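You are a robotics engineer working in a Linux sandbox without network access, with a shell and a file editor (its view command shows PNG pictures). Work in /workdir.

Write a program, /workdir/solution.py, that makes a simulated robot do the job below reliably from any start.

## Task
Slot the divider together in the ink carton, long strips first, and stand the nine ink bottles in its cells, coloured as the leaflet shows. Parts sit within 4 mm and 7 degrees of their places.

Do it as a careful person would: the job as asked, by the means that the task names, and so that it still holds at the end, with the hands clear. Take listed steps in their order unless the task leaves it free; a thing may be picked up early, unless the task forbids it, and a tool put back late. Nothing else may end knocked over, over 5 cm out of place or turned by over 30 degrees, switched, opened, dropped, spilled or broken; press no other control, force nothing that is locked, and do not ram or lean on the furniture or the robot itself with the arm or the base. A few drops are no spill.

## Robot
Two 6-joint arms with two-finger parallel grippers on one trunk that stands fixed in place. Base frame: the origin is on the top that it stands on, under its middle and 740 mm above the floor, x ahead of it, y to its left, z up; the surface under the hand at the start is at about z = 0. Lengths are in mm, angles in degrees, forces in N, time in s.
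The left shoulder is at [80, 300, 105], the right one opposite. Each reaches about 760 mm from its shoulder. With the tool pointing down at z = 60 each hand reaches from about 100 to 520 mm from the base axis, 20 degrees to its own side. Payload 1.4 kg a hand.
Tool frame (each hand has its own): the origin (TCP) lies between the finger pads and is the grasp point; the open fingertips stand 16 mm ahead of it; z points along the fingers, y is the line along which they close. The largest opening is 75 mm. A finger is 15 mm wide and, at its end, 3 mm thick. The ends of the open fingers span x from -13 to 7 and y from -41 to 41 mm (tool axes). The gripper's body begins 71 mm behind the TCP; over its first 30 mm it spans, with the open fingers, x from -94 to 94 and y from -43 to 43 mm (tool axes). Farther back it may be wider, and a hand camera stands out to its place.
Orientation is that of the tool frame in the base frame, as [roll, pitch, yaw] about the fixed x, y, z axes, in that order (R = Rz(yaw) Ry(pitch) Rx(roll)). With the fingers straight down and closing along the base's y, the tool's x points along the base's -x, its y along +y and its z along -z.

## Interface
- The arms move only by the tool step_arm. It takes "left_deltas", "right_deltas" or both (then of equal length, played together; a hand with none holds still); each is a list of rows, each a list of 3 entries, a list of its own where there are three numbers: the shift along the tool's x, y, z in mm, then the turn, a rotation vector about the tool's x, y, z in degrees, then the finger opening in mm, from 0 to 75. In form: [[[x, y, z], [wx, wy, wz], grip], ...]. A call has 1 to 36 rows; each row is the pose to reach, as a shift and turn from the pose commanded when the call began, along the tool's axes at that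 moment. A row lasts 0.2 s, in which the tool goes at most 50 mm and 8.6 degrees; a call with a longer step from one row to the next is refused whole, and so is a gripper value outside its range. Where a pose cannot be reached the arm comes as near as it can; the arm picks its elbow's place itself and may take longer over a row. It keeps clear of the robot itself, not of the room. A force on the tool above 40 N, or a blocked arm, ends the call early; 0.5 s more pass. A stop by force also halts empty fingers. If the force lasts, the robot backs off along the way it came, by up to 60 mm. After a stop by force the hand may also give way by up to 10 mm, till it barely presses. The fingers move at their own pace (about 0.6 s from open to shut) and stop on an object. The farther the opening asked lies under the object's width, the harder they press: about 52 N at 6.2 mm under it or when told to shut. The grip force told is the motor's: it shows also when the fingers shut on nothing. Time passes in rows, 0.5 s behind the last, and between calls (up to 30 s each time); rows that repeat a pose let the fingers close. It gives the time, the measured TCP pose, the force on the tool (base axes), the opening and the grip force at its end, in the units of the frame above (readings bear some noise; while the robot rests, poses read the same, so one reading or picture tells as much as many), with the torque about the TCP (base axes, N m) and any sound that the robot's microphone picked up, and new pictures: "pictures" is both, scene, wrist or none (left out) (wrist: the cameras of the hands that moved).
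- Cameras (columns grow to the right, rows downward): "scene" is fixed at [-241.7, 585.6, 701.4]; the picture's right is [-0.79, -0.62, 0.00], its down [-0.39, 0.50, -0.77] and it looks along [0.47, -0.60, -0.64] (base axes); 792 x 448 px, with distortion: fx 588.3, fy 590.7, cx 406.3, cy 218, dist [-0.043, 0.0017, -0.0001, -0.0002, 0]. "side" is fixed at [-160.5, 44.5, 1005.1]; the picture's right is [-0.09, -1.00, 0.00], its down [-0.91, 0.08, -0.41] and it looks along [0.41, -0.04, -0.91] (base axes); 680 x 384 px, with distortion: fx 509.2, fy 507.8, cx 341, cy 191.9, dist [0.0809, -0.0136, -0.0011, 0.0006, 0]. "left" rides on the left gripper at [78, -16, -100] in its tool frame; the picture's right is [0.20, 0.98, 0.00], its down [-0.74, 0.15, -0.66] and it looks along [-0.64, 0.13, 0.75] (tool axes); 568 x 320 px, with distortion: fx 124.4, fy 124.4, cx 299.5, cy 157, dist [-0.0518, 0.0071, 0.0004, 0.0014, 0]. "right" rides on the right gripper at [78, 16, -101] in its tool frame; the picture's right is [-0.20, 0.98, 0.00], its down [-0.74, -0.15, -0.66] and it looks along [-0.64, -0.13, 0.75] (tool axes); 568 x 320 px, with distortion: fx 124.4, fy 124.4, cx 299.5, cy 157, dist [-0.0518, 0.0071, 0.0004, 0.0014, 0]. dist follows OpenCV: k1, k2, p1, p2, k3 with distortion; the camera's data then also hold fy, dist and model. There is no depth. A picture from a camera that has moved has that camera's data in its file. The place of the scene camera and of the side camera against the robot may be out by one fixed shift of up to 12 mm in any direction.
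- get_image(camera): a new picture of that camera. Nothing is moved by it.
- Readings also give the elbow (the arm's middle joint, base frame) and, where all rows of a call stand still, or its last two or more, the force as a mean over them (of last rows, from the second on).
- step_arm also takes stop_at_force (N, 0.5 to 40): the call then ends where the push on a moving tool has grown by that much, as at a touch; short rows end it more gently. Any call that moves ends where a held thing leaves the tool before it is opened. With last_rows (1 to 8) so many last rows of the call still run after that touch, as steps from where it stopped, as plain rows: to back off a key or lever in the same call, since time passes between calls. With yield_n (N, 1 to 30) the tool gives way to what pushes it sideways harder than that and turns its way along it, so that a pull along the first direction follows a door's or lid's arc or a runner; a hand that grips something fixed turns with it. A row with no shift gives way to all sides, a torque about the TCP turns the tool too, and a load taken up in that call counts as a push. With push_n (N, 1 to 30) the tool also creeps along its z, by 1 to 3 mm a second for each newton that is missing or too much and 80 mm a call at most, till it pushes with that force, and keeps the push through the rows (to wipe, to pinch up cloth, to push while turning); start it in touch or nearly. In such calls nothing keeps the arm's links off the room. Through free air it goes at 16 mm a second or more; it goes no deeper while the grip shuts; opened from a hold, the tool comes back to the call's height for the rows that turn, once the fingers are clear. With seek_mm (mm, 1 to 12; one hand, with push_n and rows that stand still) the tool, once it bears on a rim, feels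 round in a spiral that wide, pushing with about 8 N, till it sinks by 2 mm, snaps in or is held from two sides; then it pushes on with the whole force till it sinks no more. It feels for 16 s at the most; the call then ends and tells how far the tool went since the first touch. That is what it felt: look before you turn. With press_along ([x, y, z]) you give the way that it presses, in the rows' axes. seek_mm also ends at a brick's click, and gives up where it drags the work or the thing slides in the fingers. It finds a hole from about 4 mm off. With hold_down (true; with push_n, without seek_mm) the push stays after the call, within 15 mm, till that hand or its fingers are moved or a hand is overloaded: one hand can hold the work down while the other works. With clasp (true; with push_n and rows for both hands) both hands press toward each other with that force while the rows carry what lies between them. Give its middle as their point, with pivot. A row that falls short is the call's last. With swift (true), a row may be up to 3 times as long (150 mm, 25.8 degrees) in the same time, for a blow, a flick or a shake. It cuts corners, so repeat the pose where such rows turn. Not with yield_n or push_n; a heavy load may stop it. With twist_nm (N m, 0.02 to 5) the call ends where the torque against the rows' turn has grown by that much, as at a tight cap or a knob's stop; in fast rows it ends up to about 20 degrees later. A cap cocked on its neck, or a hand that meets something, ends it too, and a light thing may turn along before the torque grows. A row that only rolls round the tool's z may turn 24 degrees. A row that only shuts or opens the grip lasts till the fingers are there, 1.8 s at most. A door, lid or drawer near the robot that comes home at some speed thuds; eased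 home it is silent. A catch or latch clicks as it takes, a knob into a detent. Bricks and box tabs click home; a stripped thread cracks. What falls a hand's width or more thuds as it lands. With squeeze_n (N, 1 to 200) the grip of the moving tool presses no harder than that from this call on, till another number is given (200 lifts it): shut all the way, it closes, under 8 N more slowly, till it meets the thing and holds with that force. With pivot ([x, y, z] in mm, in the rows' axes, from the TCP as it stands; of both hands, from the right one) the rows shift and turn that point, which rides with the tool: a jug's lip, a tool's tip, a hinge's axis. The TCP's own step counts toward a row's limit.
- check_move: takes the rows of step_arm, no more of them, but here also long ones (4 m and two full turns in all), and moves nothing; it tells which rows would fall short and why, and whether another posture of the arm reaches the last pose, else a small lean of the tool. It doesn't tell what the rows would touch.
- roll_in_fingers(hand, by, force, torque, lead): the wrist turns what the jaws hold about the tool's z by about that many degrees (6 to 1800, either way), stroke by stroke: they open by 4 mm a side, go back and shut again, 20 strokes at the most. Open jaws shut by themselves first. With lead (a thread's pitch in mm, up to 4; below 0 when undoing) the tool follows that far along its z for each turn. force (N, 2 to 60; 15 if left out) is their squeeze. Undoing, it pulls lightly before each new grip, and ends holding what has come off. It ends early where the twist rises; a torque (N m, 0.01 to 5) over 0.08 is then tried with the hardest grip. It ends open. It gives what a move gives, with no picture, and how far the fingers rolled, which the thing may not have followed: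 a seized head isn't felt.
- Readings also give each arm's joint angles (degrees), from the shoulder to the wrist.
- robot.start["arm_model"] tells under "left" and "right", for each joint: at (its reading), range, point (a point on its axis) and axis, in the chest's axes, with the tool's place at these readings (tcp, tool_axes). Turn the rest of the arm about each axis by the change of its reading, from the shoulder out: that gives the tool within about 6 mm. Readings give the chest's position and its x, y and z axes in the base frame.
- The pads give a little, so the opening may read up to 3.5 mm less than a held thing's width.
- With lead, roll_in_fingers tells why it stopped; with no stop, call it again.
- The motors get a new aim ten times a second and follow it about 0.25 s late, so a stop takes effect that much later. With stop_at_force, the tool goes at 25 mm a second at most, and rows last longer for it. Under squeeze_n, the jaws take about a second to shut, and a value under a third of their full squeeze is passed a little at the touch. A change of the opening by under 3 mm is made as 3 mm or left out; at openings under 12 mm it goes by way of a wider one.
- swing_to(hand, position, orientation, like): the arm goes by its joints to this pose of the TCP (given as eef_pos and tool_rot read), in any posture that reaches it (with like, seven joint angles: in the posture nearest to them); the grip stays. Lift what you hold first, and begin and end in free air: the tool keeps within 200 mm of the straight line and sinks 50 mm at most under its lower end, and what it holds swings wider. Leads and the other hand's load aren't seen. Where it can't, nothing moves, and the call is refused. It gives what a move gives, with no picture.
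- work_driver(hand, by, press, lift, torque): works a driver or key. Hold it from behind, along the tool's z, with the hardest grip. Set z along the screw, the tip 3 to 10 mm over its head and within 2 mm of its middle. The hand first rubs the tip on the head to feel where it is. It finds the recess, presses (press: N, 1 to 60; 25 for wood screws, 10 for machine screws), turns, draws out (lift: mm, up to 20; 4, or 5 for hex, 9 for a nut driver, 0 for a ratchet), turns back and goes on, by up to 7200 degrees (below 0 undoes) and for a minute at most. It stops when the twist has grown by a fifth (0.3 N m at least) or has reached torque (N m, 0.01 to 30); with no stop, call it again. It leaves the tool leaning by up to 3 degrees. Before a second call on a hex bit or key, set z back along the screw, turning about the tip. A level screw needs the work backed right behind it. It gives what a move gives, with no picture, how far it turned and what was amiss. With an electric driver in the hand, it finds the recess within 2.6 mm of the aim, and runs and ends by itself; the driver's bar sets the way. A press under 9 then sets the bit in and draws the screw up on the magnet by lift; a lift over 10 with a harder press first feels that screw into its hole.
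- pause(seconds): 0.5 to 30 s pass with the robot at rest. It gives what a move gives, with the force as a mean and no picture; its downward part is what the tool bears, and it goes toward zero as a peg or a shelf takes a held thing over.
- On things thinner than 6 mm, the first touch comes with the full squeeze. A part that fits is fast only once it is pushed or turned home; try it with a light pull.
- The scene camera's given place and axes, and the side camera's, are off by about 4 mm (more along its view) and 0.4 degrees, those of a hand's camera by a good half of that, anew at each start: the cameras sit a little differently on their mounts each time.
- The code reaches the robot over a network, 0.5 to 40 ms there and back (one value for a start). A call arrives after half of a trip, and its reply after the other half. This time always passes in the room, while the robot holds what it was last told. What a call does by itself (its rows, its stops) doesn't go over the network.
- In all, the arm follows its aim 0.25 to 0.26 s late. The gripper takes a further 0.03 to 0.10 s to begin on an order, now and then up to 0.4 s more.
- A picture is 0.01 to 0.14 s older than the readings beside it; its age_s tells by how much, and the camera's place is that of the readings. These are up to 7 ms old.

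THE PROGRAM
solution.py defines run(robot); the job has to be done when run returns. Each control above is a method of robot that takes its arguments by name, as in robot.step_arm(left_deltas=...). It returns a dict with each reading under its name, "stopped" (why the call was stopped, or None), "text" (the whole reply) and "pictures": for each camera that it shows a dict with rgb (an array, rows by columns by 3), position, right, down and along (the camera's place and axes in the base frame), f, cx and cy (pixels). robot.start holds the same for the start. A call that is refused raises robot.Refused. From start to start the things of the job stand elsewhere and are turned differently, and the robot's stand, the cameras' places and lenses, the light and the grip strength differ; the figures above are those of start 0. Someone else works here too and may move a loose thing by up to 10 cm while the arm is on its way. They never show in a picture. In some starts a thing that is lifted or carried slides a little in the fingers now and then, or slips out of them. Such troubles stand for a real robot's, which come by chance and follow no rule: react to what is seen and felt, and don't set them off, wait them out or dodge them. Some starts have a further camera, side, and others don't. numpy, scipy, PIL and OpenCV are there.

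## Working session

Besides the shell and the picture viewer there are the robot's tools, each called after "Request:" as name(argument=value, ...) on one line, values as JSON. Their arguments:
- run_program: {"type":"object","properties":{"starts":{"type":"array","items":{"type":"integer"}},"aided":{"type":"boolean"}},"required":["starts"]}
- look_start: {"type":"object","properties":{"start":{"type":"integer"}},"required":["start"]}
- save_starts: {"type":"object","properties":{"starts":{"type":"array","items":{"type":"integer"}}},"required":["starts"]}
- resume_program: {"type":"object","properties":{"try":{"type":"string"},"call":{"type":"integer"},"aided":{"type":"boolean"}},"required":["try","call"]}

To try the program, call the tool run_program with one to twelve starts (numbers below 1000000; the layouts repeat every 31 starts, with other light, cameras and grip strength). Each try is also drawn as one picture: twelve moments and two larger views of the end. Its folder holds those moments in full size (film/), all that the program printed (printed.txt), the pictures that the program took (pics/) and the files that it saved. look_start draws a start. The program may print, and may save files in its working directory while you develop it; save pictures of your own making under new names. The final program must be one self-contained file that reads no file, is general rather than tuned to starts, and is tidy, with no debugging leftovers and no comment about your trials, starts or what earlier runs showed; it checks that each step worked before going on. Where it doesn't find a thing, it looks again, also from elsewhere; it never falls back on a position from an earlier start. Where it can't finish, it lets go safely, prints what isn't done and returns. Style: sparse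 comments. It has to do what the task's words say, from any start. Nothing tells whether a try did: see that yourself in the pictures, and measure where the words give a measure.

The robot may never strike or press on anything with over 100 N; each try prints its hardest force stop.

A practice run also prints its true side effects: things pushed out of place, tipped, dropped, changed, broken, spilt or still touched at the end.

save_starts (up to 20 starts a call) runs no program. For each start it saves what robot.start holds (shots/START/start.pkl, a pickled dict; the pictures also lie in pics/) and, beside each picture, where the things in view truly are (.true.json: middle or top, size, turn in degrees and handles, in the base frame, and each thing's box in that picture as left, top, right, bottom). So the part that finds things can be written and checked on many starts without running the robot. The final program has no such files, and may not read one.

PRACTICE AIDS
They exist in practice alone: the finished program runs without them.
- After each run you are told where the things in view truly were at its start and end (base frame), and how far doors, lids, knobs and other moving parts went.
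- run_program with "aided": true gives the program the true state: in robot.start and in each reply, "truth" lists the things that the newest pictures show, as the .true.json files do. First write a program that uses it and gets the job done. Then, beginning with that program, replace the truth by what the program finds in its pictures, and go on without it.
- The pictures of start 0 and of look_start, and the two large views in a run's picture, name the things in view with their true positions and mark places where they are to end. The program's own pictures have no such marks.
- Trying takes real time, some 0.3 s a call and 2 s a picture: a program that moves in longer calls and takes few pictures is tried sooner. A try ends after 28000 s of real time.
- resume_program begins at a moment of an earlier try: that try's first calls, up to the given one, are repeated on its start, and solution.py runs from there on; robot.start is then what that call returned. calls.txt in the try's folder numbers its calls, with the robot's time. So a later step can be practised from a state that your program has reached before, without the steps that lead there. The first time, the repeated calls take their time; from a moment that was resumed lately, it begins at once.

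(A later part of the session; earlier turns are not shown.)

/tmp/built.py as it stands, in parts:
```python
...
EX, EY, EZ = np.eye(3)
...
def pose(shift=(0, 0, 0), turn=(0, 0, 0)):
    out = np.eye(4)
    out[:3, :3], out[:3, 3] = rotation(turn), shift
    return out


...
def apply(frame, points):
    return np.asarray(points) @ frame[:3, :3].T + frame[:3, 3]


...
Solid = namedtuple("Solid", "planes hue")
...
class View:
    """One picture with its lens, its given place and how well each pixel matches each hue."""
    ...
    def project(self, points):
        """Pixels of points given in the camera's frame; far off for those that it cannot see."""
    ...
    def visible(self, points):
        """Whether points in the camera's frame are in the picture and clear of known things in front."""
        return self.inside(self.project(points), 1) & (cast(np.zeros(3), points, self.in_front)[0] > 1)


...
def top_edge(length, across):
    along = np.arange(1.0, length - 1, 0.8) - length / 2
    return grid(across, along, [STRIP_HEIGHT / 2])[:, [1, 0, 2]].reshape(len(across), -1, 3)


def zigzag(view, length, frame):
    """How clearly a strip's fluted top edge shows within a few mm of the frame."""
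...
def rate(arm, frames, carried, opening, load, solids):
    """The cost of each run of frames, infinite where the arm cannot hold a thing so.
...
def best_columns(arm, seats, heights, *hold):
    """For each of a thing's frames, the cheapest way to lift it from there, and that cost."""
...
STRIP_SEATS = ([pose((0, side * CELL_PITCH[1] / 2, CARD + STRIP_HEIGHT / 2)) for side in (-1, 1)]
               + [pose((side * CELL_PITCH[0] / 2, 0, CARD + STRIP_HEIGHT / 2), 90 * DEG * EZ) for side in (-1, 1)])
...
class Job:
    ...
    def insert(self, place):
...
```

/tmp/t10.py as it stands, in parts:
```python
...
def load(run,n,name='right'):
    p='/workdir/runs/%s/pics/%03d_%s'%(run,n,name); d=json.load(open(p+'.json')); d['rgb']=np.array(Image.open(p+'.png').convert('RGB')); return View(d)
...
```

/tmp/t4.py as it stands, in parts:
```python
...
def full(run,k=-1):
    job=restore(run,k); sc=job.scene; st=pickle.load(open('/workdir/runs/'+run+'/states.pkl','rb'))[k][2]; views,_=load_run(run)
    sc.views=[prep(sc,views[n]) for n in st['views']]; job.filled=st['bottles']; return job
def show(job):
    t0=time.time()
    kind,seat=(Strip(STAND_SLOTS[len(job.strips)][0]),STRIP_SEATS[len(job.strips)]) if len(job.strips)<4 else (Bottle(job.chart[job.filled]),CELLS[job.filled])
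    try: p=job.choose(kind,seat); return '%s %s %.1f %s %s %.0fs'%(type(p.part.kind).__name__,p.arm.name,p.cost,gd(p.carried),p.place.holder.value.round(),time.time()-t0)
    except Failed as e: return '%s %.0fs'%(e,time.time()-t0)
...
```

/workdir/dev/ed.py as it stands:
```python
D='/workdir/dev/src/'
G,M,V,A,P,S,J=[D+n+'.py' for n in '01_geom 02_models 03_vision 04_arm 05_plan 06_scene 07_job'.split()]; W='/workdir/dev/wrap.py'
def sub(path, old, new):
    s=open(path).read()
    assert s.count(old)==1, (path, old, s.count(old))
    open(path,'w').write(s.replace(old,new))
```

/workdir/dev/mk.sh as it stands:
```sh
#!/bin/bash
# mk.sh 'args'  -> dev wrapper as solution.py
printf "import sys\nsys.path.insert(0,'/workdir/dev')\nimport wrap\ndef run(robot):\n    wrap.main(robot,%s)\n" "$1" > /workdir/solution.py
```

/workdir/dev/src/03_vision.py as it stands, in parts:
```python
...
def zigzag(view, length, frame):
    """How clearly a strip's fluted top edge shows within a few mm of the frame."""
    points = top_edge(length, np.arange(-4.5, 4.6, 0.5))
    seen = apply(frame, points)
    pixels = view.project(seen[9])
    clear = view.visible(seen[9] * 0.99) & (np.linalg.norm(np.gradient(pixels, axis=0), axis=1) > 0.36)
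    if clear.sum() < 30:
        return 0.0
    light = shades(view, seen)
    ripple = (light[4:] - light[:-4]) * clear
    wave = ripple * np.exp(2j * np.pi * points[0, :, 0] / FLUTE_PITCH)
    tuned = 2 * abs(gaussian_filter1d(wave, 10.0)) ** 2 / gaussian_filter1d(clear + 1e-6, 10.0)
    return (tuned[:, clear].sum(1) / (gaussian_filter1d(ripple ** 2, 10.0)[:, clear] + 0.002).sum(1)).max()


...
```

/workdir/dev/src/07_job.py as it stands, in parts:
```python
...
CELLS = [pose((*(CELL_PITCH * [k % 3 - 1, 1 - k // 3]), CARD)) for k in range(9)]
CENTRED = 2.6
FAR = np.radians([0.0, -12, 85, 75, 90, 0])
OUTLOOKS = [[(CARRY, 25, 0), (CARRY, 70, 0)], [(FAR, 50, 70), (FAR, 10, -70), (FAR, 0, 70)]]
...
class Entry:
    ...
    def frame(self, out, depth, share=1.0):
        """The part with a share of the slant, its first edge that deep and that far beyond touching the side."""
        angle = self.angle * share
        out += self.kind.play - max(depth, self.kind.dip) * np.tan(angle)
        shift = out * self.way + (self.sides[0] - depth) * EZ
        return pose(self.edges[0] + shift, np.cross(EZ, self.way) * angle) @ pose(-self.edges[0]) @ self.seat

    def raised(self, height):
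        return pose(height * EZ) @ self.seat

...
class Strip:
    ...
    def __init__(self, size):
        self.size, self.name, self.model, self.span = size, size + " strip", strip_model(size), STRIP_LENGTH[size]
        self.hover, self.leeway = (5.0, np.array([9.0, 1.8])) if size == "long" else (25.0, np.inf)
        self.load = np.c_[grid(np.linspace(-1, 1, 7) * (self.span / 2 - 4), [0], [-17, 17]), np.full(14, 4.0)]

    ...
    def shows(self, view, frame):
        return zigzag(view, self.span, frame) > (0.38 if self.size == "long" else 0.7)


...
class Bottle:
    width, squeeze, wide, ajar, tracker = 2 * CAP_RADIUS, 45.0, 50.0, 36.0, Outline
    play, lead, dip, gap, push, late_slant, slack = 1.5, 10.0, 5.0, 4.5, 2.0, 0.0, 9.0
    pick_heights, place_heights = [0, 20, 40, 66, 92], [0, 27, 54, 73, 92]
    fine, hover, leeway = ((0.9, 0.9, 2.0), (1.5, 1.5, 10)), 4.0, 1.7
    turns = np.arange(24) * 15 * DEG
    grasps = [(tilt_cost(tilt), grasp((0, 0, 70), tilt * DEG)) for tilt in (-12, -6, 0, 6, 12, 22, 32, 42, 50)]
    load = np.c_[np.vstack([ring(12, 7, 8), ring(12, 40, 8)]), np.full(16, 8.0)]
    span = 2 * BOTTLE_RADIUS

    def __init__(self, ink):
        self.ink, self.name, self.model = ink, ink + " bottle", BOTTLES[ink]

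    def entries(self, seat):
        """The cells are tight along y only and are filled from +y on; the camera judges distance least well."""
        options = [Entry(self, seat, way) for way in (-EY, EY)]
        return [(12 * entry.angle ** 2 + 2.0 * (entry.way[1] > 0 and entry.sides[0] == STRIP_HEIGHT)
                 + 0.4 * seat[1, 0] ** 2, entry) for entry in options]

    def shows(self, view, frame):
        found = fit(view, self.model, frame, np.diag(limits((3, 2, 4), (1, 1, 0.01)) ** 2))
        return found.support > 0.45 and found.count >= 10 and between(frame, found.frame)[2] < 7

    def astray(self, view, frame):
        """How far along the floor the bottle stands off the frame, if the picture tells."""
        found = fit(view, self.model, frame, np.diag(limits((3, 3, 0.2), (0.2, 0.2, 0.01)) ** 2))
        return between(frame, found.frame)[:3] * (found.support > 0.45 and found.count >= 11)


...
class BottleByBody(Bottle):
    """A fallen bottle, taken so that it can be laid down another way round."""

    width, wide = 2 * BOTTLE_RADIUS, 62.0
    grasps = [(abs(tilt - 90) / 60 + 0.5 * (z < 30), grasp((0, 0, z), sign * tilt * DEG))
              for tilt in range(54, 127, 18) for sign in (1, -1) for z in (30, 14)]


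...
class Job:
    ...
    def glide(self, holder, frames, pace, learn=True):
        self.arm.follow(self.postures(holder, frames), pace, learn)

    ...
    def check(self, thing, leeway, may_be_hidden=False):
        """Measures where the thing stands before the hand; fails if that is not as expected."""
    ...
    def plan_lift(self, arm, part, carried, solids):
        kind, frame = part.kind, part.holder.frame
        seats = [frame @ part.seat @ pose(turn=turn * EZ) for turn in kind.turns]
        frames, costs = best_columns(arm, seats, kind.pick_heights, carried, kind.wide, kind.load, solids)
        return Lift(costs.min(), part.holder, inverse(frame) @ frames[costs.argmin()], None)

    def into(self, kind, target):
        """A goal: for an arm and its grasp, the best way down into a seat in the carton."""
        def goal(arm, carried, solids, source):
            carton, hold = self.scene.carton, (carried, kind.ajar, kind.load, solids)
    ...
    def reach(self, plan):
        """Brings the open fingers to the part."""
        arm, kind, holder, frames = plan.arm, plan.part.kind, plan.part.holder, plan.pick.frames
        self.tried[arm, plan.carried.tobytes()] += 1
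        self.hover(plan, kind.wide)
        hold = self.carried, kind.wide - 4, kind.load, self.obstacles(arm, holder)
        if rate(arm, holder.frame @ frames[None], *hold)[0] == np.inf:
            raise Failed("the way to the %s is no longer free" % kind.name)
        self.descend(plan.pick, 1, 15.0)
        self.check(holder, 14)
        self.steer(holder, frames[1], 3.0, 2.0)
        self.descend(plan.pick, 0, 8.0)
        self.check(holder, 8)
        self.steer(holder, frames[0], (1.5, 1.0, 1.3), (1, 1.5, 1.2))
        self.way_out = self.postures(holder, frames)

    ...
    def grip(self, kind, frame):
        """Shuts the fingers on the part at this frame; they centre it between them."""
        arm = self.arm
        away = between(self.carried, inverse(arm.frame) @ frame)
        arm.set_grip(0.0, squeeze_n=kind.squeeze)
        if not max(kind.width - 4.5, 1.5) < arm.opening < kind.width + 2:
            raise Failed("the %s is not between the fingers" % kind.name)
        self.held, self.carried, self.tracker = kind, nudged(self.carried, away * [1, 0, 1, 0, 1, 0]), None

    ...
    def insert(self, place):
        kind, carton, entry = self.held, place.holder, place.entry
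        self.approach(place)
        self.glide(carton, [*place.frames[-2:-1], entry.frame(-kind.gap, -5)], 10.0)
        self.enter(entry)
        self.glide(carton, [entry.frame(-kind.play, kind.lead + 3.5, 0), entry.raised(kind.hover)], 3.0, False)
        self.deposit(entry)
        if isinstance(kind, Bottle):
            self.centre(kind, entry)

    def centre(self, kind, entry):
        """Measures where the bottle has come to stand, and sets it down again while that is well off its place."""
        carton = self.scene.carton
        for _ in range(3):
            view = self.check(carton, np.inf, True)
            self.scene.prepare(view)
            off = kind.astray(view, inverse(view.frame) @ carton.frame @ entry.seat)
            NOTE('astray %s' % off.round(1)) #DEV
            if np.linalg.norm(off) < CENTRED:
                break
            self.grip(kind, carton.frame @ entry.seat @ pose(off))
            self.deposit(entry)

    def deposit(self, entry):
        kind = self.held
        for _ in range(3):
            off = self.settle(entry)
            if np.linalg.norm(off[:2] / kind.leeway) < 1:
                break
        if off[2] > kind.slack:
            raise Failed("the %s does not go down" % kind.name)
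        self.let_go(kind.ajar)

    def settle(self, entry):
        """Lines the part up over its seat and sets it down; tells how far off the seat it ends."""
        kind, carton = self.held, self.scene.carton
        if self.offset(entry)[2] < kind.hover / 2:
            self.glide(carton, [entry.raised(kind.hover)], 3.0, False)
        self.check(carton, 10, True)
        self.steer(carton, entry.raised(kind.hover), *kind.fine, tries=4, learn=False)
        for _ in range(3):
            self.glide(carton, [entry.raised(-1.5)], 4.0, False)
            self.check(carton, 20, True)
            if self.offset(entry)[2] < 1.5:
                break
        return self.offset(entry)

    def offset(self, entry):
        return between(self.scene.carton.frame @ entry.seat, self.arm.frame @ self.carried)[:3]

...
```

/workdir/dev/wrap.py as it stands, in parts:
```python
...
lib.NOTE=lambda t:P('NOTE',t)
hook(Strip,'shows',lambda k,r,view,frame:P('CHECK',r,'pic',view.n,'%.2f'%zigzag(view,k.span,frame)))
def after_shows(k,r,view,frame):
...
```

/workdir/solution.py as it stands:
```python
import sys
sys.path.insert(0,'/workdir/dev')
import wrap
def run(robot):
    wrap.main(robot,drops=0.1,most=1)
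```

```bash
cd /workdir/dev; cat > /tmp/ed2.py <<'E'
from ed import *
sub(V,'''    """How clearly a strip's fluted top edge shows within a few mm of the frame."""
    points = top_edge(length, np.arange(-4.5, 4.6, 0.5))
    seen = apply(frame, points)
    pixels = view.project(seen[9])
    clear = view.visible(seen[9] * 0.99) & (np.linalg.norm(np.gradient(pixels, axis=0), axis=1) > 0.36)
    if clear.sum() < 30:
        return 0.0
''','''    """How clearly a strip's fluted top edge shows within a few mm of the frame, and how far to its side."""
    across = np.arange(-6.0, 6.1, 0.5)
    points = top_edge(length, across)
    seen = apply(frame, points)
    pixels = view.project(seen[12])
    clear = view.visible(seen[12] * 0.99) & (np.linalg.norm(np.gradient(pixels, axis=0), axis=1) > 0.36)
    if clear.sum() < 30:
        return 0.0, 0.0
''')
sub(V,'''    tuned = 2 * abs(gaussian_filter1d(wave, 10.0)) ** 2 / gaussian_filter1d(clear + 1e-6, 10.0)
    return (tuned[:, clear].sum(1) / (gaussian_filter1d(ripple ** 2, 10.0)[:, clear] + 0.002).sum(1)).max()
''','''    tuned = (2 * abs(gaussian_filter1d(wave, 10.0)) ** 2 / gaussian_filter1d(clear + 1e-6, 10.0))[:, clear].sum(1)
    shares = tuned / (gaussian_filter1d(ripple ** 2, 10.0)[:, clear] + 0.002).sum(1)
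    return shares[3:-3].max(), across[2:-2][gaussian_filter1d(tuned, 0.7).argmax()]
''')
sub(J,'''        self.hover, self.leeway = (5.0, np.array([9.0, 1.8])) if size == "long" else (25.0, np.inf)
''','''        self.hover, self.leeway, self.tolerance = (5.0, [9.0, 1.4], 1.9) if size == "long" else (25.0, np.inf, None)
''')
sub(J,'''        return zigzag(view, self.span, frame) > (0.38 if self.size == "long" else 0.7)
''','''        return zigzag(view, self.span, frame)[0] > (0.38 if self.size == "long" else 0.7)

    def astray(self, view, frame):
        clearness, aside = zigzag(view, self.span, frame)
        return aside * EY * (clearness > 0.3)
''')
sub(J,'''    fine, hover, leeway = ((0.9, 0.9, 2.0), (1.5, 1.5, 10)), 4.0, 1.7
''','''    fine, hover, leeway, tolerance = ((0.9, 0.9, 2.0), (1.5, 1.5, 10)), 4.0, 1.7, 2.6
''')
sub(J,'''CENTRED = 2.6
''','')
sub(J,'''        """How far along the floor the bottle stands off the frame, if the picture tells."""
''','')
sub(J,'''(found.support > 0.45 and found.count >= 11)''','''(found.support > 0.45 and found.count >= 8)''')
sub(J,'''        if isinstance(kind, Bottle):
            self.centre(kind, entry)

    def centre(self, kind, entry):
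        """Measures where the bottle has come to stand,''','''        if kind.tolerance:
            self.centre(kind, entry)

    def centre(self, kind, entry):
        """Measures where the part has come to stand,''')
sub(J,'''np.linalg.norm(off) < CENTRED''','''np.linalg.norm(off) < kind.tolerance''')
sub(J,'''        kind = self.held
        for _ in range(3):
            off = self.settle(entry)
            if np.linalg.norm(off[:2] / kind.leeway) < 1:
                break
''','''        kind, lead = self.held, np.zeros(2)
        for _ in range(3):
            off = self.settle(entry, lead)
            if np.linalg.norm(off[:2] / kind.leeway) < 1:
                break
            lead = np.clip(lead - 0.6 * off[:2], -3, 3)
''')
sub(J,'''    def settle(self, entry):
        """Lines the part up over its seat and sets it down; tells how far off the seat it ends."""
''','''    def settle(self, entry, lead):
        """Lines the part up over its seat and sets it down, aiming off by lead; tells how far off the seat it ends."""
''')
sub(J,'''            self.glide(carton, [entry.raised(-1.5)], 4.0, False)
            self.check(carton, 20, True)
            if self.offset(entry)[2] < 1.5:
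''','''            self.glide(carton, [entry.seat @ pose((*lead, -1.5))], 4.0, False)
            self.check(carton, 20, True)
            if not 1.5 < self.offset(entry)[2] < 12:
''')
sub(J,'''< arm.opening < kind.width + 2:''','''< arm.opening < max(kind.width + 1, 6):''')
sub(J,'''    width, wide = 2 * BOTTLE_RADIUS, 62.0
''','''    width, wide = 38.5, 62.0
''')
sub(J,'''        self.check(holder, 8)
''','''        self.check(holder, 8, isinstance(holder, Fallen))
''')
sub(J,'''        frames, costs = best_columns(arm, seats, kind.pick_heights, carried, kind.wide, kind.load, solids)
        return''','''        frames, costs = best_columns(arm, seats, kind.pick_heights, carried, kind.wide, kind.load, solids)
        if isinstance(part.holder, Fallen):
            # Nothing else may get between the fingers as they shut.
            for opening in np.arange(kind.width + 3, kind.wide - 3, 7.0):
                costs[rate(arm, frames[:, :1], carried, opening, None, solids) == np.inf] = np.inf
        return''')
sub(W,'''zigzag(view,k.span,frame)))''','''zigzag(view,k.span,frame)[0]))''')
E
PYTHONPATH=.:$PYTHONPATH python /tmp/ed2.py; cat /tmp/t7.py; grep -n "def astray" -B3 -A5 src/07_job.py
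```

```text
import sys; sys.path.insert(0,'/tmp')
from t4 import *
for a in sys.argv[1:]:
    run,k=a.split(':'); job=full(run,int(k)); sc=job.scene
    for h in [b for b in sc.bottles if not b.round]:
        t0=time.time(); kind=BottleToDrag(h.name); p=job.plan(Part(kind,h,np.eye(4)),job.into_open(kind))
        print(run,h.value.round(1),p and (p.arm.name,round(p.cost,1),gd(p.carried),round(p.pick.cost,1),p.place.holder.value.round(1),(h.frame@inverse(p.carried))[:3,2:].T.round(2)),'%.0fs'%(time.time()-t0),flush=True)
        if p:
            old=h.value; h.value=p.place.holder.value; things=sc.things; sc.things=[t for t in things if t is h or t.round or t.name not in INKS]; print('   then',show(job)); h.value=old; sc.things=things
67-    def shows(self, view, frame):
68-        return zigzag(view, self.span, frame)[0] > (0.38 if self.size == "long" else 0.7)
69-
70:    def astray(self, view, frame):
71-        clearness, aside = zigzag(view, self.span, frame)
72-        return aside * EY * (clearness > 0.3)
73-
74-
75-class StripToPress(Strip):
--
102-        found = fit(view, self.model, frame, np.diag(limits((3, 2, 4), (1, 1, 0.01)) ** 2))
103-        return found.support > 0.45 and found.count >= 10 and between(frame, found.frame)[2] < 7
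104-
105:    def astray(self, view, frame):
106-        found = fit(view, self.model, frame, np.diag(limits((3, 3, 0.2), (0.2, 0.2, 0.01)) ** 2))
107-        return between(frame, found.frame)[:3] * (found.support > 0.45 and found.count >= 8)
108-
109-
110-class BottleByCap(Bottle):
```

```bash
cd /workdir/dev; cat > /tmp/e7.py <<'E'
from lib import *
import pickle
D=pickle.load(open('/tmp/e4.pkl','rb')); R=[]
for name,tag,k,n,pic,fr,front,p in D:
    if tag!='held': continue
    v=View(pic); v.in_front=[Solid(*s) for s in front]; seat=fr@STRIP_SEATS[k]
    for sh in (0,-2.5,2.5):
        c,a=zigzag(v,153,seat@pose(sh*EY)); R.append((c,a+sh-p[1]))
R=np.array(R); print(np.percentile(R[:,0],[0,2,10,50]),R[:,1].mean(),R[:,1].std(),np.sort(abs(R[:,1]))[-8:])
E
PYTHONPATH=.:$PYTHONPATH python /tmp/e7.py; cat /tmp/t4.py; python - <<'E'
import pickle
S=pickle.load(open('/workdir/runs/029_start214/states.pkl','rb')); print([(i,s[1]) for i,s in enumerate(S)])
E
```

```text
[0.16 0.58 0.77 0.87] -0.044031313490230845 0.7007155078853262 [1.5  1.5  1.5  1.5  1.53 1.53 1.53 1.55]
import sys; sys.path.insert(0,'/workdir/dev')
from ftest import *
sys.path.insert(0,'/tmp')
from t3 import gd
def full(run,k=-1):
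    job=restore(run,k); sc=job.scene; st=pickle.load(open('/workdir/runs/'+run+'/states.pkl','rb'))[k][2]; views,_=load_run(run)
    sc.views=[prep(sc,views[n]) for n in st['views']]; job.filled=st['bottles']; return job
def show(job):
    t0=time.time()
    kind,seat=(Strip(STAND_SLOTS[len(job.strips)][0]),STRIP_SEATS[len(job.strips)]) if len(job.strips)<4 else (Bottle(job.chart[job.filled]),CELLS[job.filled])
    try: p=job.choose(kind,seat); return '%s %s %.1f %s %s %.0fs'%(type(p.part.kind).__name__,p.arm.name,p.cost,gd(p.carried),p.place.holder.value.round(),time.time()-t0)
    except Failed as e: return '%s %.0fs'%(e,time.time()-t0)
if __name__=='__main__':
  for run in sys.argv[1:]: print(run,show(full(run)),flush=True)
[(0, 36), (1, 75), (2, 109), (3, 145), (4, 179), (5, 210), (6, 243), (7, 282), (8, 327), (9, 329), (10, 331), (11, 333), (12, 358)]
```

```bash
cd /workdir/dev; cat > /tmp/t8.py <<'E'
import sys; sys.path.insert(0,'/tmp')
from t4 import *
for a in sys.argv[1:]:
    run,k=a.split(':'); print(a,show(full(run,int(k))),flush=True)
E
PYTHONPATH=.:$PYTHONPATH python /tmp/t8.py 029_start214:8 029_start214:12; ./mk.sh "drops=0.15,most=1"
```

```text
029_start214:8 BottleToDrag right 6.9 t69 x-34 z26 [ 280. -520.    3.   20.    0.] 7s
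029_start214:12 BottleToDrag right 6.4 t69 x-34 z26 [ 280. -520.    3.   20.    0.] 7s
```

```bash
cd /workdir/dev; ./mk.sh "drops=0.1,most=1"
```

```text
(no output)
```

Request:
run_program(starts=[214,221,228,229,230,231,232,233,234,235], aided=true)

```text
start 214: the program ran to its end; ended at 965 s after 650 calls; force stops 0; side effects: none; picture: runs/030_start214/film.png
truly, at the start (base frame, mm): ink carton middle [414.0, -388.0, 25.0], turned 177.0 degrees; long divider strip middle [261.0, -140.0, 33.0], turned -79.0 degrees; short divider strip middle [347.0, -123.0, 33.0], turned -79.0 degrees; long divider strip middle [304.0, -131.0, 33.0], turned -79.0 degrees; short divider strip middle [390.0, -114.0, 33.0], turned -79.0 degrees; red ink bottle middle [110.0, -511.0, 40.0], turned -149.0 degrees; green ink bottle middle [273.0, -361.0, 40.0], turned -49.0 degrees; blue ink bottle middle [296.0, -691.0, 40.0], turned 57.0 degrees; green ink bottle middle [409.0, -527.0, 40.0], turned -78.0 degrees; yellow ink bottle middle [357.0, -614.0, 40.0], turned -77.0 degrees; green ink bottle middle [149.0, -364.0, 40.0], turned 92.0 degrees; blue ink bottle middle [265.0, -272.0, 40.0], turned 148.0 degrees; green ink bottle middle [478.0, -539.0, 40.0], turned 69.0 degrees; red ink bottle middle [225.0, -572.0, 40.0], turned 174.0 degrees; blue plug middle [404.0, 238.0, 7.0], turned -90.0 degrees; blue plug middle [404.0, 152.0, 7.0], turned -90.0 degrees
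truly, at the end (base frame, mm): ink carton middle [415.0, -356.0, 25.0], turned -179.0 degrees; long divider strip middle [414.0, -379.0, 25.0], turned -178.0 degrees; short divider strip middle [388.0, -356.0, 25.0], turned 90.0 degrees; long divider strip middle [414.0, -332.0, 25.0], turned -179.0 degrees; short divider strip middle [441.0, -355.0, 25.0], turned 91.0 degrees; red ink bottle middle [362.0, -403.0, 43.0], turned -118.0 degrees; green ink bottle middle [414.0, -310.0, 43.0], turned -31.0 degrees; blue ink bottle middle [469.0, -401.0, 43.0], turned 120.0 degrees; green ink bottle middle [468.0, -355.0, 43.0], turned 12.0 degrees; yellow ink bottle middle [419.0, -357.0, 43.0], turned -27.0 degrees; green ink bottle middle [414.0, -401.0, 43.0], turned 122.0 degrees; blue ink bottle middle [362.0, -309.0, 43.0], turned 150.0 degrees; green ink bottle middle [361.0, -356.0, 43.0], turned 97.0 degrees; red ink bottle middle [465.0, -309.0, 43.0], turned -124.0 degrees; blue lead middle [291.0, 195.0, 3.0]; blue plug middle [404.0, 238.0, 7.0], turned -90.0 degrees
Done: the divider is built and the nine bottles stand in their cells.
worst long 2: 1.5 mm 0 deg | short 2: 0.7 mm 0 deg | bottle 9: 4.2 mm 0 deg
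real time 1253 s, 221 pictures

start 221: the program ran to its end; ended at 907 s after 607 calls; force stops 0; side effects: none; picture: runs/030_start221/film.png
truly, at the start (base frame, mm): ink carton middle [357.0, -236.0, 25.0], turned -86.0 degrees; long divider strip middle [222.0, -18.0, 33.0], turned -106.0 degrees; short divider strip middle [307.0, -42.0, 33.0], turned -106.0 degrees; long divider strip middle [264.0, -30.0, 33.0], turned -106.0 degrees; short divider strip middle [349.0, -54.0, 33.0], turned -106.0 degrees; red ink bottle middle [156.0, -258.0, 40.0], turned -165.0 degrees; green ink bottle middle [147.0, -487.0, 40.0], turned 117.0 degrees; blue ink bottle middle [217.0, -319.0, 40.0], turned -86.0 degrees; green ink bottle middle [445.0, -375.0, 40.0], turned 73.0 degrees; yellow ink bottle middle [370.0, -426.0, 40.0], turned 178.0 degrees; green ink bottle middle [228.0, -478.0, 40.0], turned -57.0 degrees; blue ink bottle middle [483.0, -561.0, 40.0], turned 155.0 degrees; green ink bottle middle [478.0, -179.0, 40.0], turned 173.0 degrees; red ink bottle middle [364.0, -506.0, 40.0], turned 72.0 degrees; blue plug middle [404.0, 252.0, 7.0], turned -90.0 degrees; blue plug middle [404.0, 338.0, 7.0], turned -90.0 degrees
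truly, at the end (base frame, mm): ink carton middle [344.0, -236.0, 25.0], turned -81.0 degrees; long divider strip middle [367.0, -233.0, 25.0], turned -79.0 degrees; short divider strip middle [348.0, -262.0, 25.0], turned -171.0 degrees; long divider strip middle [320.0, -240.0, 25.0], turned -81.0 degrees; short divider strip middle [339.0, -211.0, 25.0], turned -172.0 degrees; red ink bottle middle [398.0, -280.0, 43.0], turned -163.0 degrees; green ink bottle middle [389.0, -229.0, 43.0], turned -159.0 degrees; blue ink bottle middle [305.0, -296.0, 43.0], turned -62.0 degrees; green ink bottle middle [351.0, -287.0, 43.0], turned 79.0 degrees; yellow ink bottle middle [342.0, -237.0, 43.0], turned -157.0 degrees; green ink bottle middle [334.0, -183.0, 43.0], turned 12.0 degrees; blue ink bottle middle [384.0, -177.0, 43.0], turned -155.0 degrees; green ink bottle middle [298.0, -243.0, 43.0], turned -178.0 degrees; red ink bottle middle [289.0, -191.0, 43.0], turned 156.0 degrees; blue lead middle [291.0, 295.0, 3.0]; blue plug middle [404.0, 338.0, 7.0], turned -90.0 degrees
Done: the divider is built and the nine bottles stand in their cells.
worst long 2: 0.9 mm 0 deg | short 2: 1.5 mm 0 deg | bottle 9: 2.3 mm 0 deg
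real time 1275 s, 205 pictures

start 228: the program ran to its end; ended at 776 s after 561 calls; force stops 0; side effects: none; picture: runs/030_start228/film.png
truly, at the start (base frame, mm): ink carton middle [246.0, 55.0, 25.0], turned -94.0 degrees; long divider strip middle [191.0, 239.0, 33.0], turned -59.0 degrees; short divider strip middle [266.0, 284.0, 33.0], turned -59.0 degrees; long divider strip middle [228.0, 261.0, 33.0], turned -59.0 degrees; short divider strip middle [304.0, 307.0, 33.0], turned -59.0 degrees; red ink bottle middle [101.0, 4.0, 40.0], turned -171.0 degrees; green ink bottle middle [166.0, -158.0, 40.0], turned -172.0 degrees; blue ink bottle middle [230.0, -167.0, 40.0], turned -81.0 degrees; green ink bottle middle [368.0, 142.0, 40.0], turned -127.0 degrees; yellow ink bottle middle [336.0, -178.0, 40.0], turned -132.0 degrees; green ink bottle middle [73.0, -156.0, 40.0], turned 106.0 degrees; blue ink bottle middle [103.0, 79.0, 40.0], turned 82.0 degrees; green ink bottle middle [317.0, -293.0, 40.0], turned -164.0 degrees; red ink bottle middle [185.0, -270.0, 40.0], turned 78.0 degrees; red plug middle [303.0, 402.0, 7.0], turned -90.0 degrees; strip stand middle [247.0, 273.0, 11.0], turned -59.0 degrees
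truly, at the end (base frame, mm): ink carton middle [230.0, 59.0, 25.0], turned -91.0 degrees; long divider strip middle [254.0, 59.0, 25.0], turned -92.0 degrees; short divider strip middle [230.0, 33.0, 25.0], turned -2.0 degrees; long divider strip middle [207.0, 60.0, 25.0], turned -92.0 degrees; short divider strip middle [231.0, 86.0, 25.0], turned -1.0 degrees; red ink bottle middle [183.0, 112.0, 43.0], turned -157.0 degrees; green ink bottle middle [230.0, 7.0, 43.0], turned -159.0 degrees; blue ink bottle middle [278.0, 111.0, 43.0], turned -10.0 degrees; green ink bottle middle [182.0, 60.0, 43.0], turned -160.0 degrees; yellow ink bottle middle [229.0, 56.0, 43.0], turned -74.0 degrees; green ink bottle middle [232.0, 108.0, 43.0], turned 148.0 degrees; blue ink bottle middle [182.0, 5.0, 43.0], turned 79.0 degrees; green ink bottle middle [277.0, 58.0, 43.0], turned -121.0 degrees; red ink bottle middle [276.0, 4.0, 43.0], turned 137.0 degrees; red lead middle [191.0, 445.0, 3.0]; red plug middle [303.0, 402.0, 7.0], turned -90.0 degrees
Done: the divider is built and the nine bottles stand in their cells.
worst long 2: 0.8 mm 0 deg | short 2: 0.7 mm 0 deg | bottle 9: 4.2 mm 0 deg
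real time 1060 s, 196 pictures

start 229: the program ran to its end; ended at 674 s after 506 calls; force stops 0; side effects: none; picture: runs/030_start229/film.png
truly, at the start (base frame, mm): ink carton middle [364.0, -232.0, 25.0], turned -93.0 degrees; long divider strip middle [313.0, -21.0, 33.0], turned -88.0 degrees; short divider strip middle [401.0, -18.0, 33.0], turned -88.0 degrees; long divider strip middle [357.0, -19.0, 33.0], turned -88.0 degrees; short divider strip middle [445.0, -17.0, 33.0], turned -88.0 degrees; red ink bottle middle [232.0, -361.0, 40.0], turned -17.0 degrees; green ink bottle middle [230.0, -32.0, 40.0], turned -130.0 degrees; blue ink bottle middle [338.0, -571.0, 40.0], turned 4.0 degrees; green ink bottle middle [535.0, -424.0, 40.0], turned -157.0 degrees; yellow ink bottle middle [450.0, -594.0, 40.0], turned 145.0 degrees; green ink bottle middle [342.0, -383.0, 40.0], turned 79.0 degrees; blue ink bottle middle [500.0, -254.0, 40.0], turned -45.0 degrees; green ink bottle middle [381.0, -468.0, 40.0], turned 153.0 degrees; red ink bottle middle [157.0, -501.0, 40.0], turned 119.0 degrees; blue plug middle [404.0, 338.0, 7.0], turned -90.0 degrees; blue plug middle [404.0, 252.0, 7.0], turned -90.0 degrees
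truly, at the end (base frame, mm): ink carton middle [352.0, -233.0, 25.0], turned -91.0 degrees; long divider strip middle [375.0, -233.0, 25.0], turned -89.0 degrees; short divider strip middle [352.0, -260.0, 25.0], turned 179.0 degrees; long divider strip middle [328.0, -232.0, 25.0], turned -91.0 degrees; short divider strip middle [351.0, -206.0, 25.0], turned 179.0 degrees; red ink bottle middle [305.0, -179.0, 43.0], turned 61.0 degrees; green ink bottle middle [352.0, -179.0, 43.0], turned -172.0 degrees; blue ink bottle middle [398.0, -179.0, 43.0], turned 66.0 degrees; green ink bottle middle [397.0, -233.0, 43.0], turned -140.0 degrees; yellow ink bottle middle [353.0, -232.0, 43.0], turned -168.0 degrees; green ink bottle middle [306.0, -230.0, 43.0], turned 140.0 degrees; blue ink bottle middle [305.0, -285.0, 43.0], turned -29.0 degrees; green ink bottle middle [349.0, -286.0, 43.0], turned -176.0 degrees; red ink bottle middle [398.0, -286.0, 43.0], turned -164.0 degrees; blue lead middle [291.0, 295.0, 3.0]; blue plug middle [404.0, 338.0, 7.0], turned -90.0 degrees
Done: the divider is built and the nine bottles stand in their cells.
worst long 2: 0.8 mm 0 deg | short 2: 1.5 mm 0 deg | bottle 9: 2.7 mm 0 deg
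real time 872 s, 179 pictures

start 230: the program ran to its end; ended at 719 s after 502 calls; force stops 0; side effects: none; picture: runs/030_start230/film.png
truly, at the start (base frame, mm): ink carton middle [408.0, -355.0, 25.0], turned 83.0 degrees; long divider strip middle [240.0, 3.0, 33.0], turned -106.0 degrees; short divider strip middle [325.0, -22.0, 33.0], turned -106.0 degrees; long divider strip middle [283.0, -10.0, 33.0], turned -106.0 degrees; short divider strip middle [367.0, -34.0, 33.0], turned -106.0 degrees; red ink bottle middle [622.0, -580.0, 40.0], turned 1.0 degrees; green ink bottle middle [209.0, -332.0, 40.0], turned -64.0 degrees; blue ink bottle middle [128.0, -428.0, 40.0], turned -137.0 degrees; green ink bottle middle [510.0, -137.0, 40.0], turned 142.0 degrees; yellow ink bottle middle [508.0, -616.0, 40.0], turned 92.0 degrees; green ink bottle middle [211.0, -230.0, 40.0], turned -179.0 degrees; blue ink bottle middle [219.0, -148.0, 40.0], turned -46.0 degrees; green ink bottle middle [409.0, -186.0, 40.0], turned 64.0 degrees; red ink bottle middle [209.0, -476.0, 40.0], turned 145.0 degrees; blue plug middle [404.0, 252.0, 7.0], turned -90.0 degrees; blue plug middle [404.0, 338.0, 7.0], turned -90.0 degrees
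truly, at the end (base frame, mm): ink carton middle [393.0, -353.0, 25.0], turned 86.0 degrees; long divider strip middle [415.0, -356.0, 25.0], turned 86.0 degrees; short divider strip middle [390.0, -381.0, 25.0], turned 175.0 degrees; long divider strip middle [369.0, -352.0, 25.0], turned -94.0 degrees; short divider strip middle [394.0, -328.0, 25.0], turned 175.0 degrees; red ink bottle middle [433.0, -411.0, 43.0], turned 56.0 degrees; green ink bottle middle [388.0, -406.0, 43.0], turned -38.0 degrees; blue ink bottle middle [442.0, -304.0, 43.0], turned -140.0 degrees; green ink bottle middle [439.0, -356.0, 43.0], turned 122.0 degrees; yellow ink bottle middle [394.0, -353.0, 43.0], turned 118.0 degrees; green ink bottle middle [397.0, -301.0, 43.0], turned -166.0 degrees; blue ink bottle middle [342.0, -403.0, 43.0], turned -94.0 degrees; green ink bottle middle [347.0, -350.0, 43.0], turned 46.0 degrees; red ink bottle middle [350.0, -297.0, 43.0], turned -172.0 degrees; blue lead middle [291.0, 295.0, 3.0]; blue plug middle [404.0, 338.0, 7.0], turned -90.0 degrees
Done: the divider is built and the nine bottles stand in their cells.
worst long 2: 2.0 mm 0 deg | short 2: 1.9 mm 0 deg | bottle 9: 3.7 mm 0 deg
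real time 922 s, 182 pictures

start 231: the program ran to its end; ended at 1038 s after 703 calls; force stops 0; side effects: none; picture: runs/030_start231/film.png
truly, at the start (base frame, mm): ink carton middle [244.0, -81.0, 25.0], turned -79.0 degrees; long divider strip middle [210.0, 148.0, 33.0], turned -86.0 degrees; short divider strip middle [298.0, 154.0, 33.0], turned -86.0 degrees; long divider strip middle [254.0, 151.0, 33.0], turned -86.0 degrees; short divider strip middle [342.0, 157.0, 33.0], turned -86.0 degrees; red ink bottle middle [402.0, -389.0, 40.0], turned -120.0 degrees; green ink bottle middle [255.0, -237.0, 40.0], turned -96.0 degrees; blue ink bottle middle [329.0, -374.0, 40.0], turned 32.0 degrees; green ink bottle middle [397.0, -95.0, 40.0], turned -11.0 degrees; yellow ink bottle middle [406.0, -305.0, 40.0], turned -124.0 degrees; green ink bottle middle [112.0, -126.0, 40.0], turned 168.0 degrees; blue ink bottle middle [63.0, 83.0, 40.0], turned -26.0 degrees; green ink bottle middle [388.0, -200.0, 40.0], turned -118.0 degrees; red ink bottle middle [93.0, -2.0, 40.0], turned -24.0 degrees; red plug middle [303.0, 302.0, 7.0], turned -90.0 degrees; red plug middle [303.0, 388.0, 7.0], turned -90.0 degrees
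truly, at the end (base frame, mm): ink carton middle [244.0, -67.0, 25.0], turned -79.0 degrees; long divider strip middle [222.0, -71.0, 25.0], turned -80.0 degrees; short divider strip middle [240.0, -41.0, 25.0], turned 10.0 degrees; long divider strip middle [268.0, -62.0, 25.0], turned -79.0 degrees; short divider strip middle [249.0, -92.0, 25.0], turned 10.0 degrees; red ink bottle middle [189.0, -25.0, 43.0], turned -16.0 degrees; green ink bottle middle [199.0, -74.0, 43.0], turned -88.0 degrees; blue ink bottle middle [209.0, -128.0, 43.0], turned 90.0 degrees; green ink bottle middle [235.0, -14.0, 43.0], turned 13.0 degrees; yellow ink bottle middle [245.0, -66.0, 43.0], turned -83.0 degrees; green ink bottle middle [292.0, -59.0, 43.0], turned -151.0 degrees; blue ink bottle middle [280.0, -5.0, 43.0], turned 45.0 degrees; green ink bottle middle [255.0, -119.0, 43.0], turned -93.0 degrees; red ink bottle middle [300.0, -111.0, 43.0], turned 3.0 degrees; red lead middle [191.0, 345.0, 3.0]; red plug middle [303.0, 388.0, 7.0], turned -90.0 degrees
Done: the divider is built and the nine bottles stand in their cells.
worst long 2: 1.2 mm 0 deg | short 2: 1.1 mm 0 deg | bottle 9: 2.3 mm 0 deg
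real time 1427 s, 237 pictures

start 232: the program ran to its end; ended at 960 s after 632 calls; force stops 0; side effects: none; picture: runs/030_start232/film.png
truly, at the start (base frame, mm): ink carton middle [261.0, 26.0, 25.0], turned 0.0 degrees; long divider strip middle [242.0, 203.0, 33.0], turned -78.0 degrees; short divider strip middle [328.0, 222.0, 33.0], turned -78.0 degrees; long divider strip middle [285.0, 212.0, 33.0], turned -78.0 degrees; short divider strip middle [371.0, 231.0, 33.0], turned -78.0 degrees; red ink bottle middle [102.0, -29.0, 40.0], turned -153.0 degrees; green ink bottle middle [184.0, -112.0, 40.0], turned -152.0 degrees; blue ink bottle middle [-25.0, -131.0, 40.0], turned -157.0 degrees; green ink bottle middle [297.0, -93.0, 40.0], turned -113.0 degrees; yellow ink bottle middle [476.0, -305.0, 40.0], turned -35.0 degrees; green ink bottle middle [117.0, 93.0, 40.0], turned 92.0 degrees; blue ink bottle middle [314.0, -208.0, 40.0], turned -131.0 degrees; green ink bottle middle [407.0, -171.0, 40.0], turned -96.0 degrees; red ink bottle middle [98.0, -160.0, 40.0], turned -105.0 degrees; strip stand middle [306.0, 217.0, 11.0], turned -78.0 degrees; red plug middle [303.0, 402.0, 7.0], turned -90.0 degrees
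truly, at the end (base frame, mm): ink carton middle [258.0, 35.0, 25.0], turned 3.0 degrees; long divider strip middle [259.0, 12.0, 25.0], turned 2.0 degrees; short divider strip middle [231.0, 34.0, 25.0], turned -87.0 degrees; long divider strip middle [256.0, 59.0, 25.0], turned 3.0 degrees; short divider strip middle [283.0, 36.0, 25.0], turned -87.0 degrees; red ink bottle middle [307.0, 85.0, 43.0], turned -105.0 degrees; green ink bottle middle [311.0, 37.0, 43.0], turned -5.0 degrees; blue ink bottle middle [313.0, -8.0, 43.0], turned -180.0 degrees; green ink bottle middle [255.0, 84.0, 43.0], turned -109.0 degrees; yellow ink bottle middle [260.0, 37.0, 43.0], turned 29.0 degrees; green ink bottle middle [204.0, 34.0, 43.0], turned 95.0 degrees; blue ink bottle middle [202.0, 80.0, 43.0], turned -83.0 degrees; green ink bottle middle [263.0, -13.0, 43.0], turned -63.0 degrees; red ink bottle middle [207.0, -14.0, 43.0], turned -70.0 degrees; red lead middle [191.0, 445.0, 3.0]; red plug middle [303.0, 402.0, 7.0], turned -90.0 degrees
Done: the divider is built and the nine bottles stand in their cells.
worst long 2: 0.9 mm 0 deg | short 2: 1.5 mm 0 deg | bottle 9: 2.9 mm 0 deg
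real time 1311 s, 225 pictures

start 233: the program ran to its end; ended at 338 s after 217 calls; force stops 0; side effects: none; picture: runs/030_start233/film.png
truly, at the start (base frame, mm): ink carton middle [365.0, -235.0, 25.0], turned -101.0 degrees; long divider strip middle [315.0, -52.0, 33.0], turned -69.0 degrees; short divider strip middle [397.0, -20.0, 33.0], turned -69.0 degrees; long divider strip middle [356.0, -36.0, 33.0], turned -69.0 degrees; short divider strip middle [438.0, -4.0, 33.0], turned -69.0 degrees; red ink bottle middle [497.0, -212.0, 40.0], turned -104.0 degrees; green ink bottle middle [199.0, -251.0, 40.0], turned -179.0 degrees; blue ink bottle middle [160.0, -349.0, 40.0], turned 134.0 degrees; green ink bottle middle [362.0, -464.0, 40.0], turned -154.0 degrees; yellow ink bottle middle [392.0, -538.0, 40.0], turned -93.0 degrees; green ink bottle middle [361.0, -616.0, 40.0], turned 108.0 degrees; blue ink bottle middle [226.0, -186.0, 40.0], turned 107.0 degrees; green ink bottle middle [429.0, -379.0, 40.0], turned 87.0 degrees; red ink bottle middle [168.0, -468.0, 40.0], turned 138.0 degrees; blue plug middle [404.0, 252.0, 7.0], turned -90.0 degrees; blue plug middle [404.0, 338.0, 7.0], turned -90.0 degrees
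truly, at the end (base frame, mm): ink carton middle [391.0, -234.0, 25.0], turned -102.0 degrees; long divider strip middle [413.0, -238.0, 25.0], turned -102.0 degrees; short divider strip middle [385.0, -259.0, 25.0], turned 169.0 degrees; long divider strip middle [367.0, -229.0, 25.0], turned -102.0 degrees; short divider strip middle [210.0, -640.0, 21.0], turned 180.0 degrees; red ink bottle middle [497.0, -212.0, 40.0], turned -104.0 degrees; green ink bottle middle [199.0, -251.0, 40.0], turned -179.0 degrees; blue ink bottle middle [160.0, -349.0, 40.0], turned 134.0 degrees; green ink bottle middle [362.0, -464.0, 40.0], turned -154.0 degrees; yellow ink bottle middle [392.0, -538.0, 40.0], turned -93.0 degrees; green ink bottle middle [361.0, -616.0, 40.0], turned 108.0 degrees; blue ink bottle middle [226.0, -186.0, 40.0], turned 107.0 degrees; green ink bottle middle [429.0, -379.0, 40.0], turned 87.0 degrees; red ink bottle middle [168.0, -468.0, 40.0], turned 138.0 degrees; blue lead middle [291.0, 295.0, 3.0]; blue plug middle [404.0, 338.0, 7.0], turned -90.0 degrees
Not done: 1 of the 4 strips and 9 of the 9 bottles are not in place (the stand is no longer there; the short strip does not go down; there is no way on for the short strip).
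worst long 2: 1.3 mm 0 deg | short 2: 418.7 mm 1 deg | bottle 9: 326.9 mm 0 deg
real time 458 s, 72 pictures

start 234: the program ran to its end; ended at 1099 s after 652 calls; force stops 0; side effects: none; picture: runs/030_start234/film.png
truly, at the start (base frame, mm): ink carton middle [336.0, -235.0, 25.0], turned -93.0 degrees; long divider strip middle [252.0, -12.0, 33.0], turned -112.0 degrees; short divider strip middle [334.0, -45.0, 33.0], turned -112.0 degrees; long divider strip middle [293.0, -29.0, 33.0], turned -112.0 degrees; short divider strip middle [375.0, -62.0, 33.0], turned -112.0 degrees; red ink bottle middle [240.0, -613.0, 40.0], turned -103.0 degrees; green ink bottle middle [126.0, -459.0, 40.0], turned 178.0 degrees; blue ink bottle middle [204.0, -539.0, 40.0], turned 4.0 degrees; green ink bottle middle [484.0, -304.0, 40.0], turned -179.0 degrees; yellow ink bottle middle [443.0, -578.0, 40.0], turned -115.0 degrees; green ink bottle middle [212.0, -419.0, 40.0], turned -68.0 degrees; blue ink bottle middle [185.0, -328.0, 40.0], turned 118.0 degrees; green ink bottle middle [287.0, -396.0, 40.0], turned -145.0 degrees; red ink bottle middle [382.0, -435.0, 40.0], turned -71.0 degrees; blue plug middle [404.0, 252.0, 7.0], turned -90.0 degrees; blue plug middle [404.0, 338.0, 7.0], turned -90.0 degrees
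truly, at the end (base frame, mm): ink carton middle [321.0, -234.0, 25.0], turned -90.0 degrees; long divider strip middle [344.0, -233.0, 25.0], turned -90.0 degrees; short divider strip middle [321.0, -259.0, 25.0], turned -180.0 degrees; long divider strip middle [298.0, -233.0, 25.0], turned -89.0 degrees; short divider strip middle [321.0, -206.0, 25.0], turned -180.0 degrees; red ink bottle middle [367.0, -287.0, 43.0], turned 143.0 degrees; green ink bottle middle [369.0, -233.0, 43.0], turned -87.0 degrees; blue ink bottle middle [368.0, -181.0, 43.0], turned 84.0 degrees; green ink bottle middle [321.0, -286.0, 43.0], turned -179.0 degrees; yellow ink bottle middle [322.0, -233.0, 43.0], turned -68.0 degrees; green ink bottle middle [320.0, -182.0, 43.0], turned 11.0 degrees; blue ink bottle middle [275.0, -287.0, 43.0], turned 169.0 degrees; green ink bottle middle [274.0, -234.0, 43.0], turned -83.0 degrees; red ink bottle middle [274.0, -182.0, 43.0], turned -9.0 degrees; blue lead middle [291.0, 295.0, 3.0]; red lead middle [291.0, 145.0, 3.0]
Done: the divider is built and the nine bottles stand in their cells.
worst long 2: 1.1 mm 0 deg | short 2: 1.5 mm 0 deg | bottle 9: 1.5 mm 0 deg
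real time 1446 s, 233 pictures

start 235: the program ran to its end; ended at 803 s after 573 calls; force stops 0; side effects: none; picture: runs/030_start235/film.png
truly, at the start (base frame, mm): ink carton middle [214.0, -162.0, 25.0], turned -103.0 degrees; long divider strip middle [219.0, 64.0, 33.0], turned -84.0 degrees; short divider strip middle [307.0, 72.0, 33.0], turned -84.0 degrees; long divider strip middle [263.0, 68.0, 33.0], turned -84.0 degrees; short divider strip middle [351.0, 77.0, 33.0], turned -84.0 degrees; red ink bottle middle [359.0, -453.0, 40.0], turned -16.0 degrees; green ink bottle middle [165.0, -27.0, 40.0], turned 83.0 degrees; blue ink bottle middle [47.0, -101.0, 40.0], turned -61.0 degrees; green ink bottle middle [380.0, -89.0, 40.0], turned -82.0 degrees; yellow ink bottle middle [495.0, -394.0, 40.0], turned -89.0 degrees; green ink bottle middle [157.0, -318.0, 40.0], turned 1.0 degrees; blue ink bottle middle [82.0, 65.0, 40.0], turned -95.0 degrees; green ink bottle middle [287.0, -306.0, 40.0], turned 19.0 degrees; red ink bottle middle [186.0, -459.0, 40.0], turned 120.0 degrees; red plug middle [303.0, 288.0, 7.0], turned -90.0 degrees; blue plug middle [304.0, 352.0, 7.0], turned -90.0 degrees
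truly, at the end (base frame, mm): ink carton middle [205.0, -156.0, 25.0], turned -102.0 degrees; long divider strip middle [227.0, -161.0, 25.0], turned -101.0 degrees; short divider strip middle [199.0, -183.0, 25.0], turned 168.0 degrees; long divider strip middle [182.0, -152.0, 25.0], turned -101.0 degrees; short divider strip middle [209.0, -131.0, 25.0], turned 168.0 degrees; red ink bottle middle [238.0, -219.0, 43.0], turned 32.0 degrees; green ink bottle middle [160.0, -145.0, 43.0], turned 56.0 degrees; blue ink bottle middle [148.0, -199.0, 43.0], turned -88.0 degrees; green ink bottle middle [216.0, -103.0, 43.0], turned -80.0 degrees; yellow ink bottle middle [204.0, -156.0, 43.0], turned -57.0 degrees; green ink bottle middle [251.0, -167.0, 43.0], turned 78.0 degrees; blue ink bottle middle [262.0, -114.0, 43.0], turned 166.0 degrees; green ink bottle middle [195.0, -208.0, 43.0], turned 37.0 degrees; red ink bottle middle [169.0, -95.0, 43.0], turned -115.0 degrees; blue lead middle [191.0, 395.0, 3.0]; blue plug middle [304.0, 352.0, 7.0], turned -90.0 degrees
Done: the divider is built and the nine bottles stand in their cells.
worst long 2: 1.0 mm 0 deg | short 2: 1.8 mm 0 deg | bottle 9: 2.4 mm 0 deg
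real time 1094 s, 204 pictures
```

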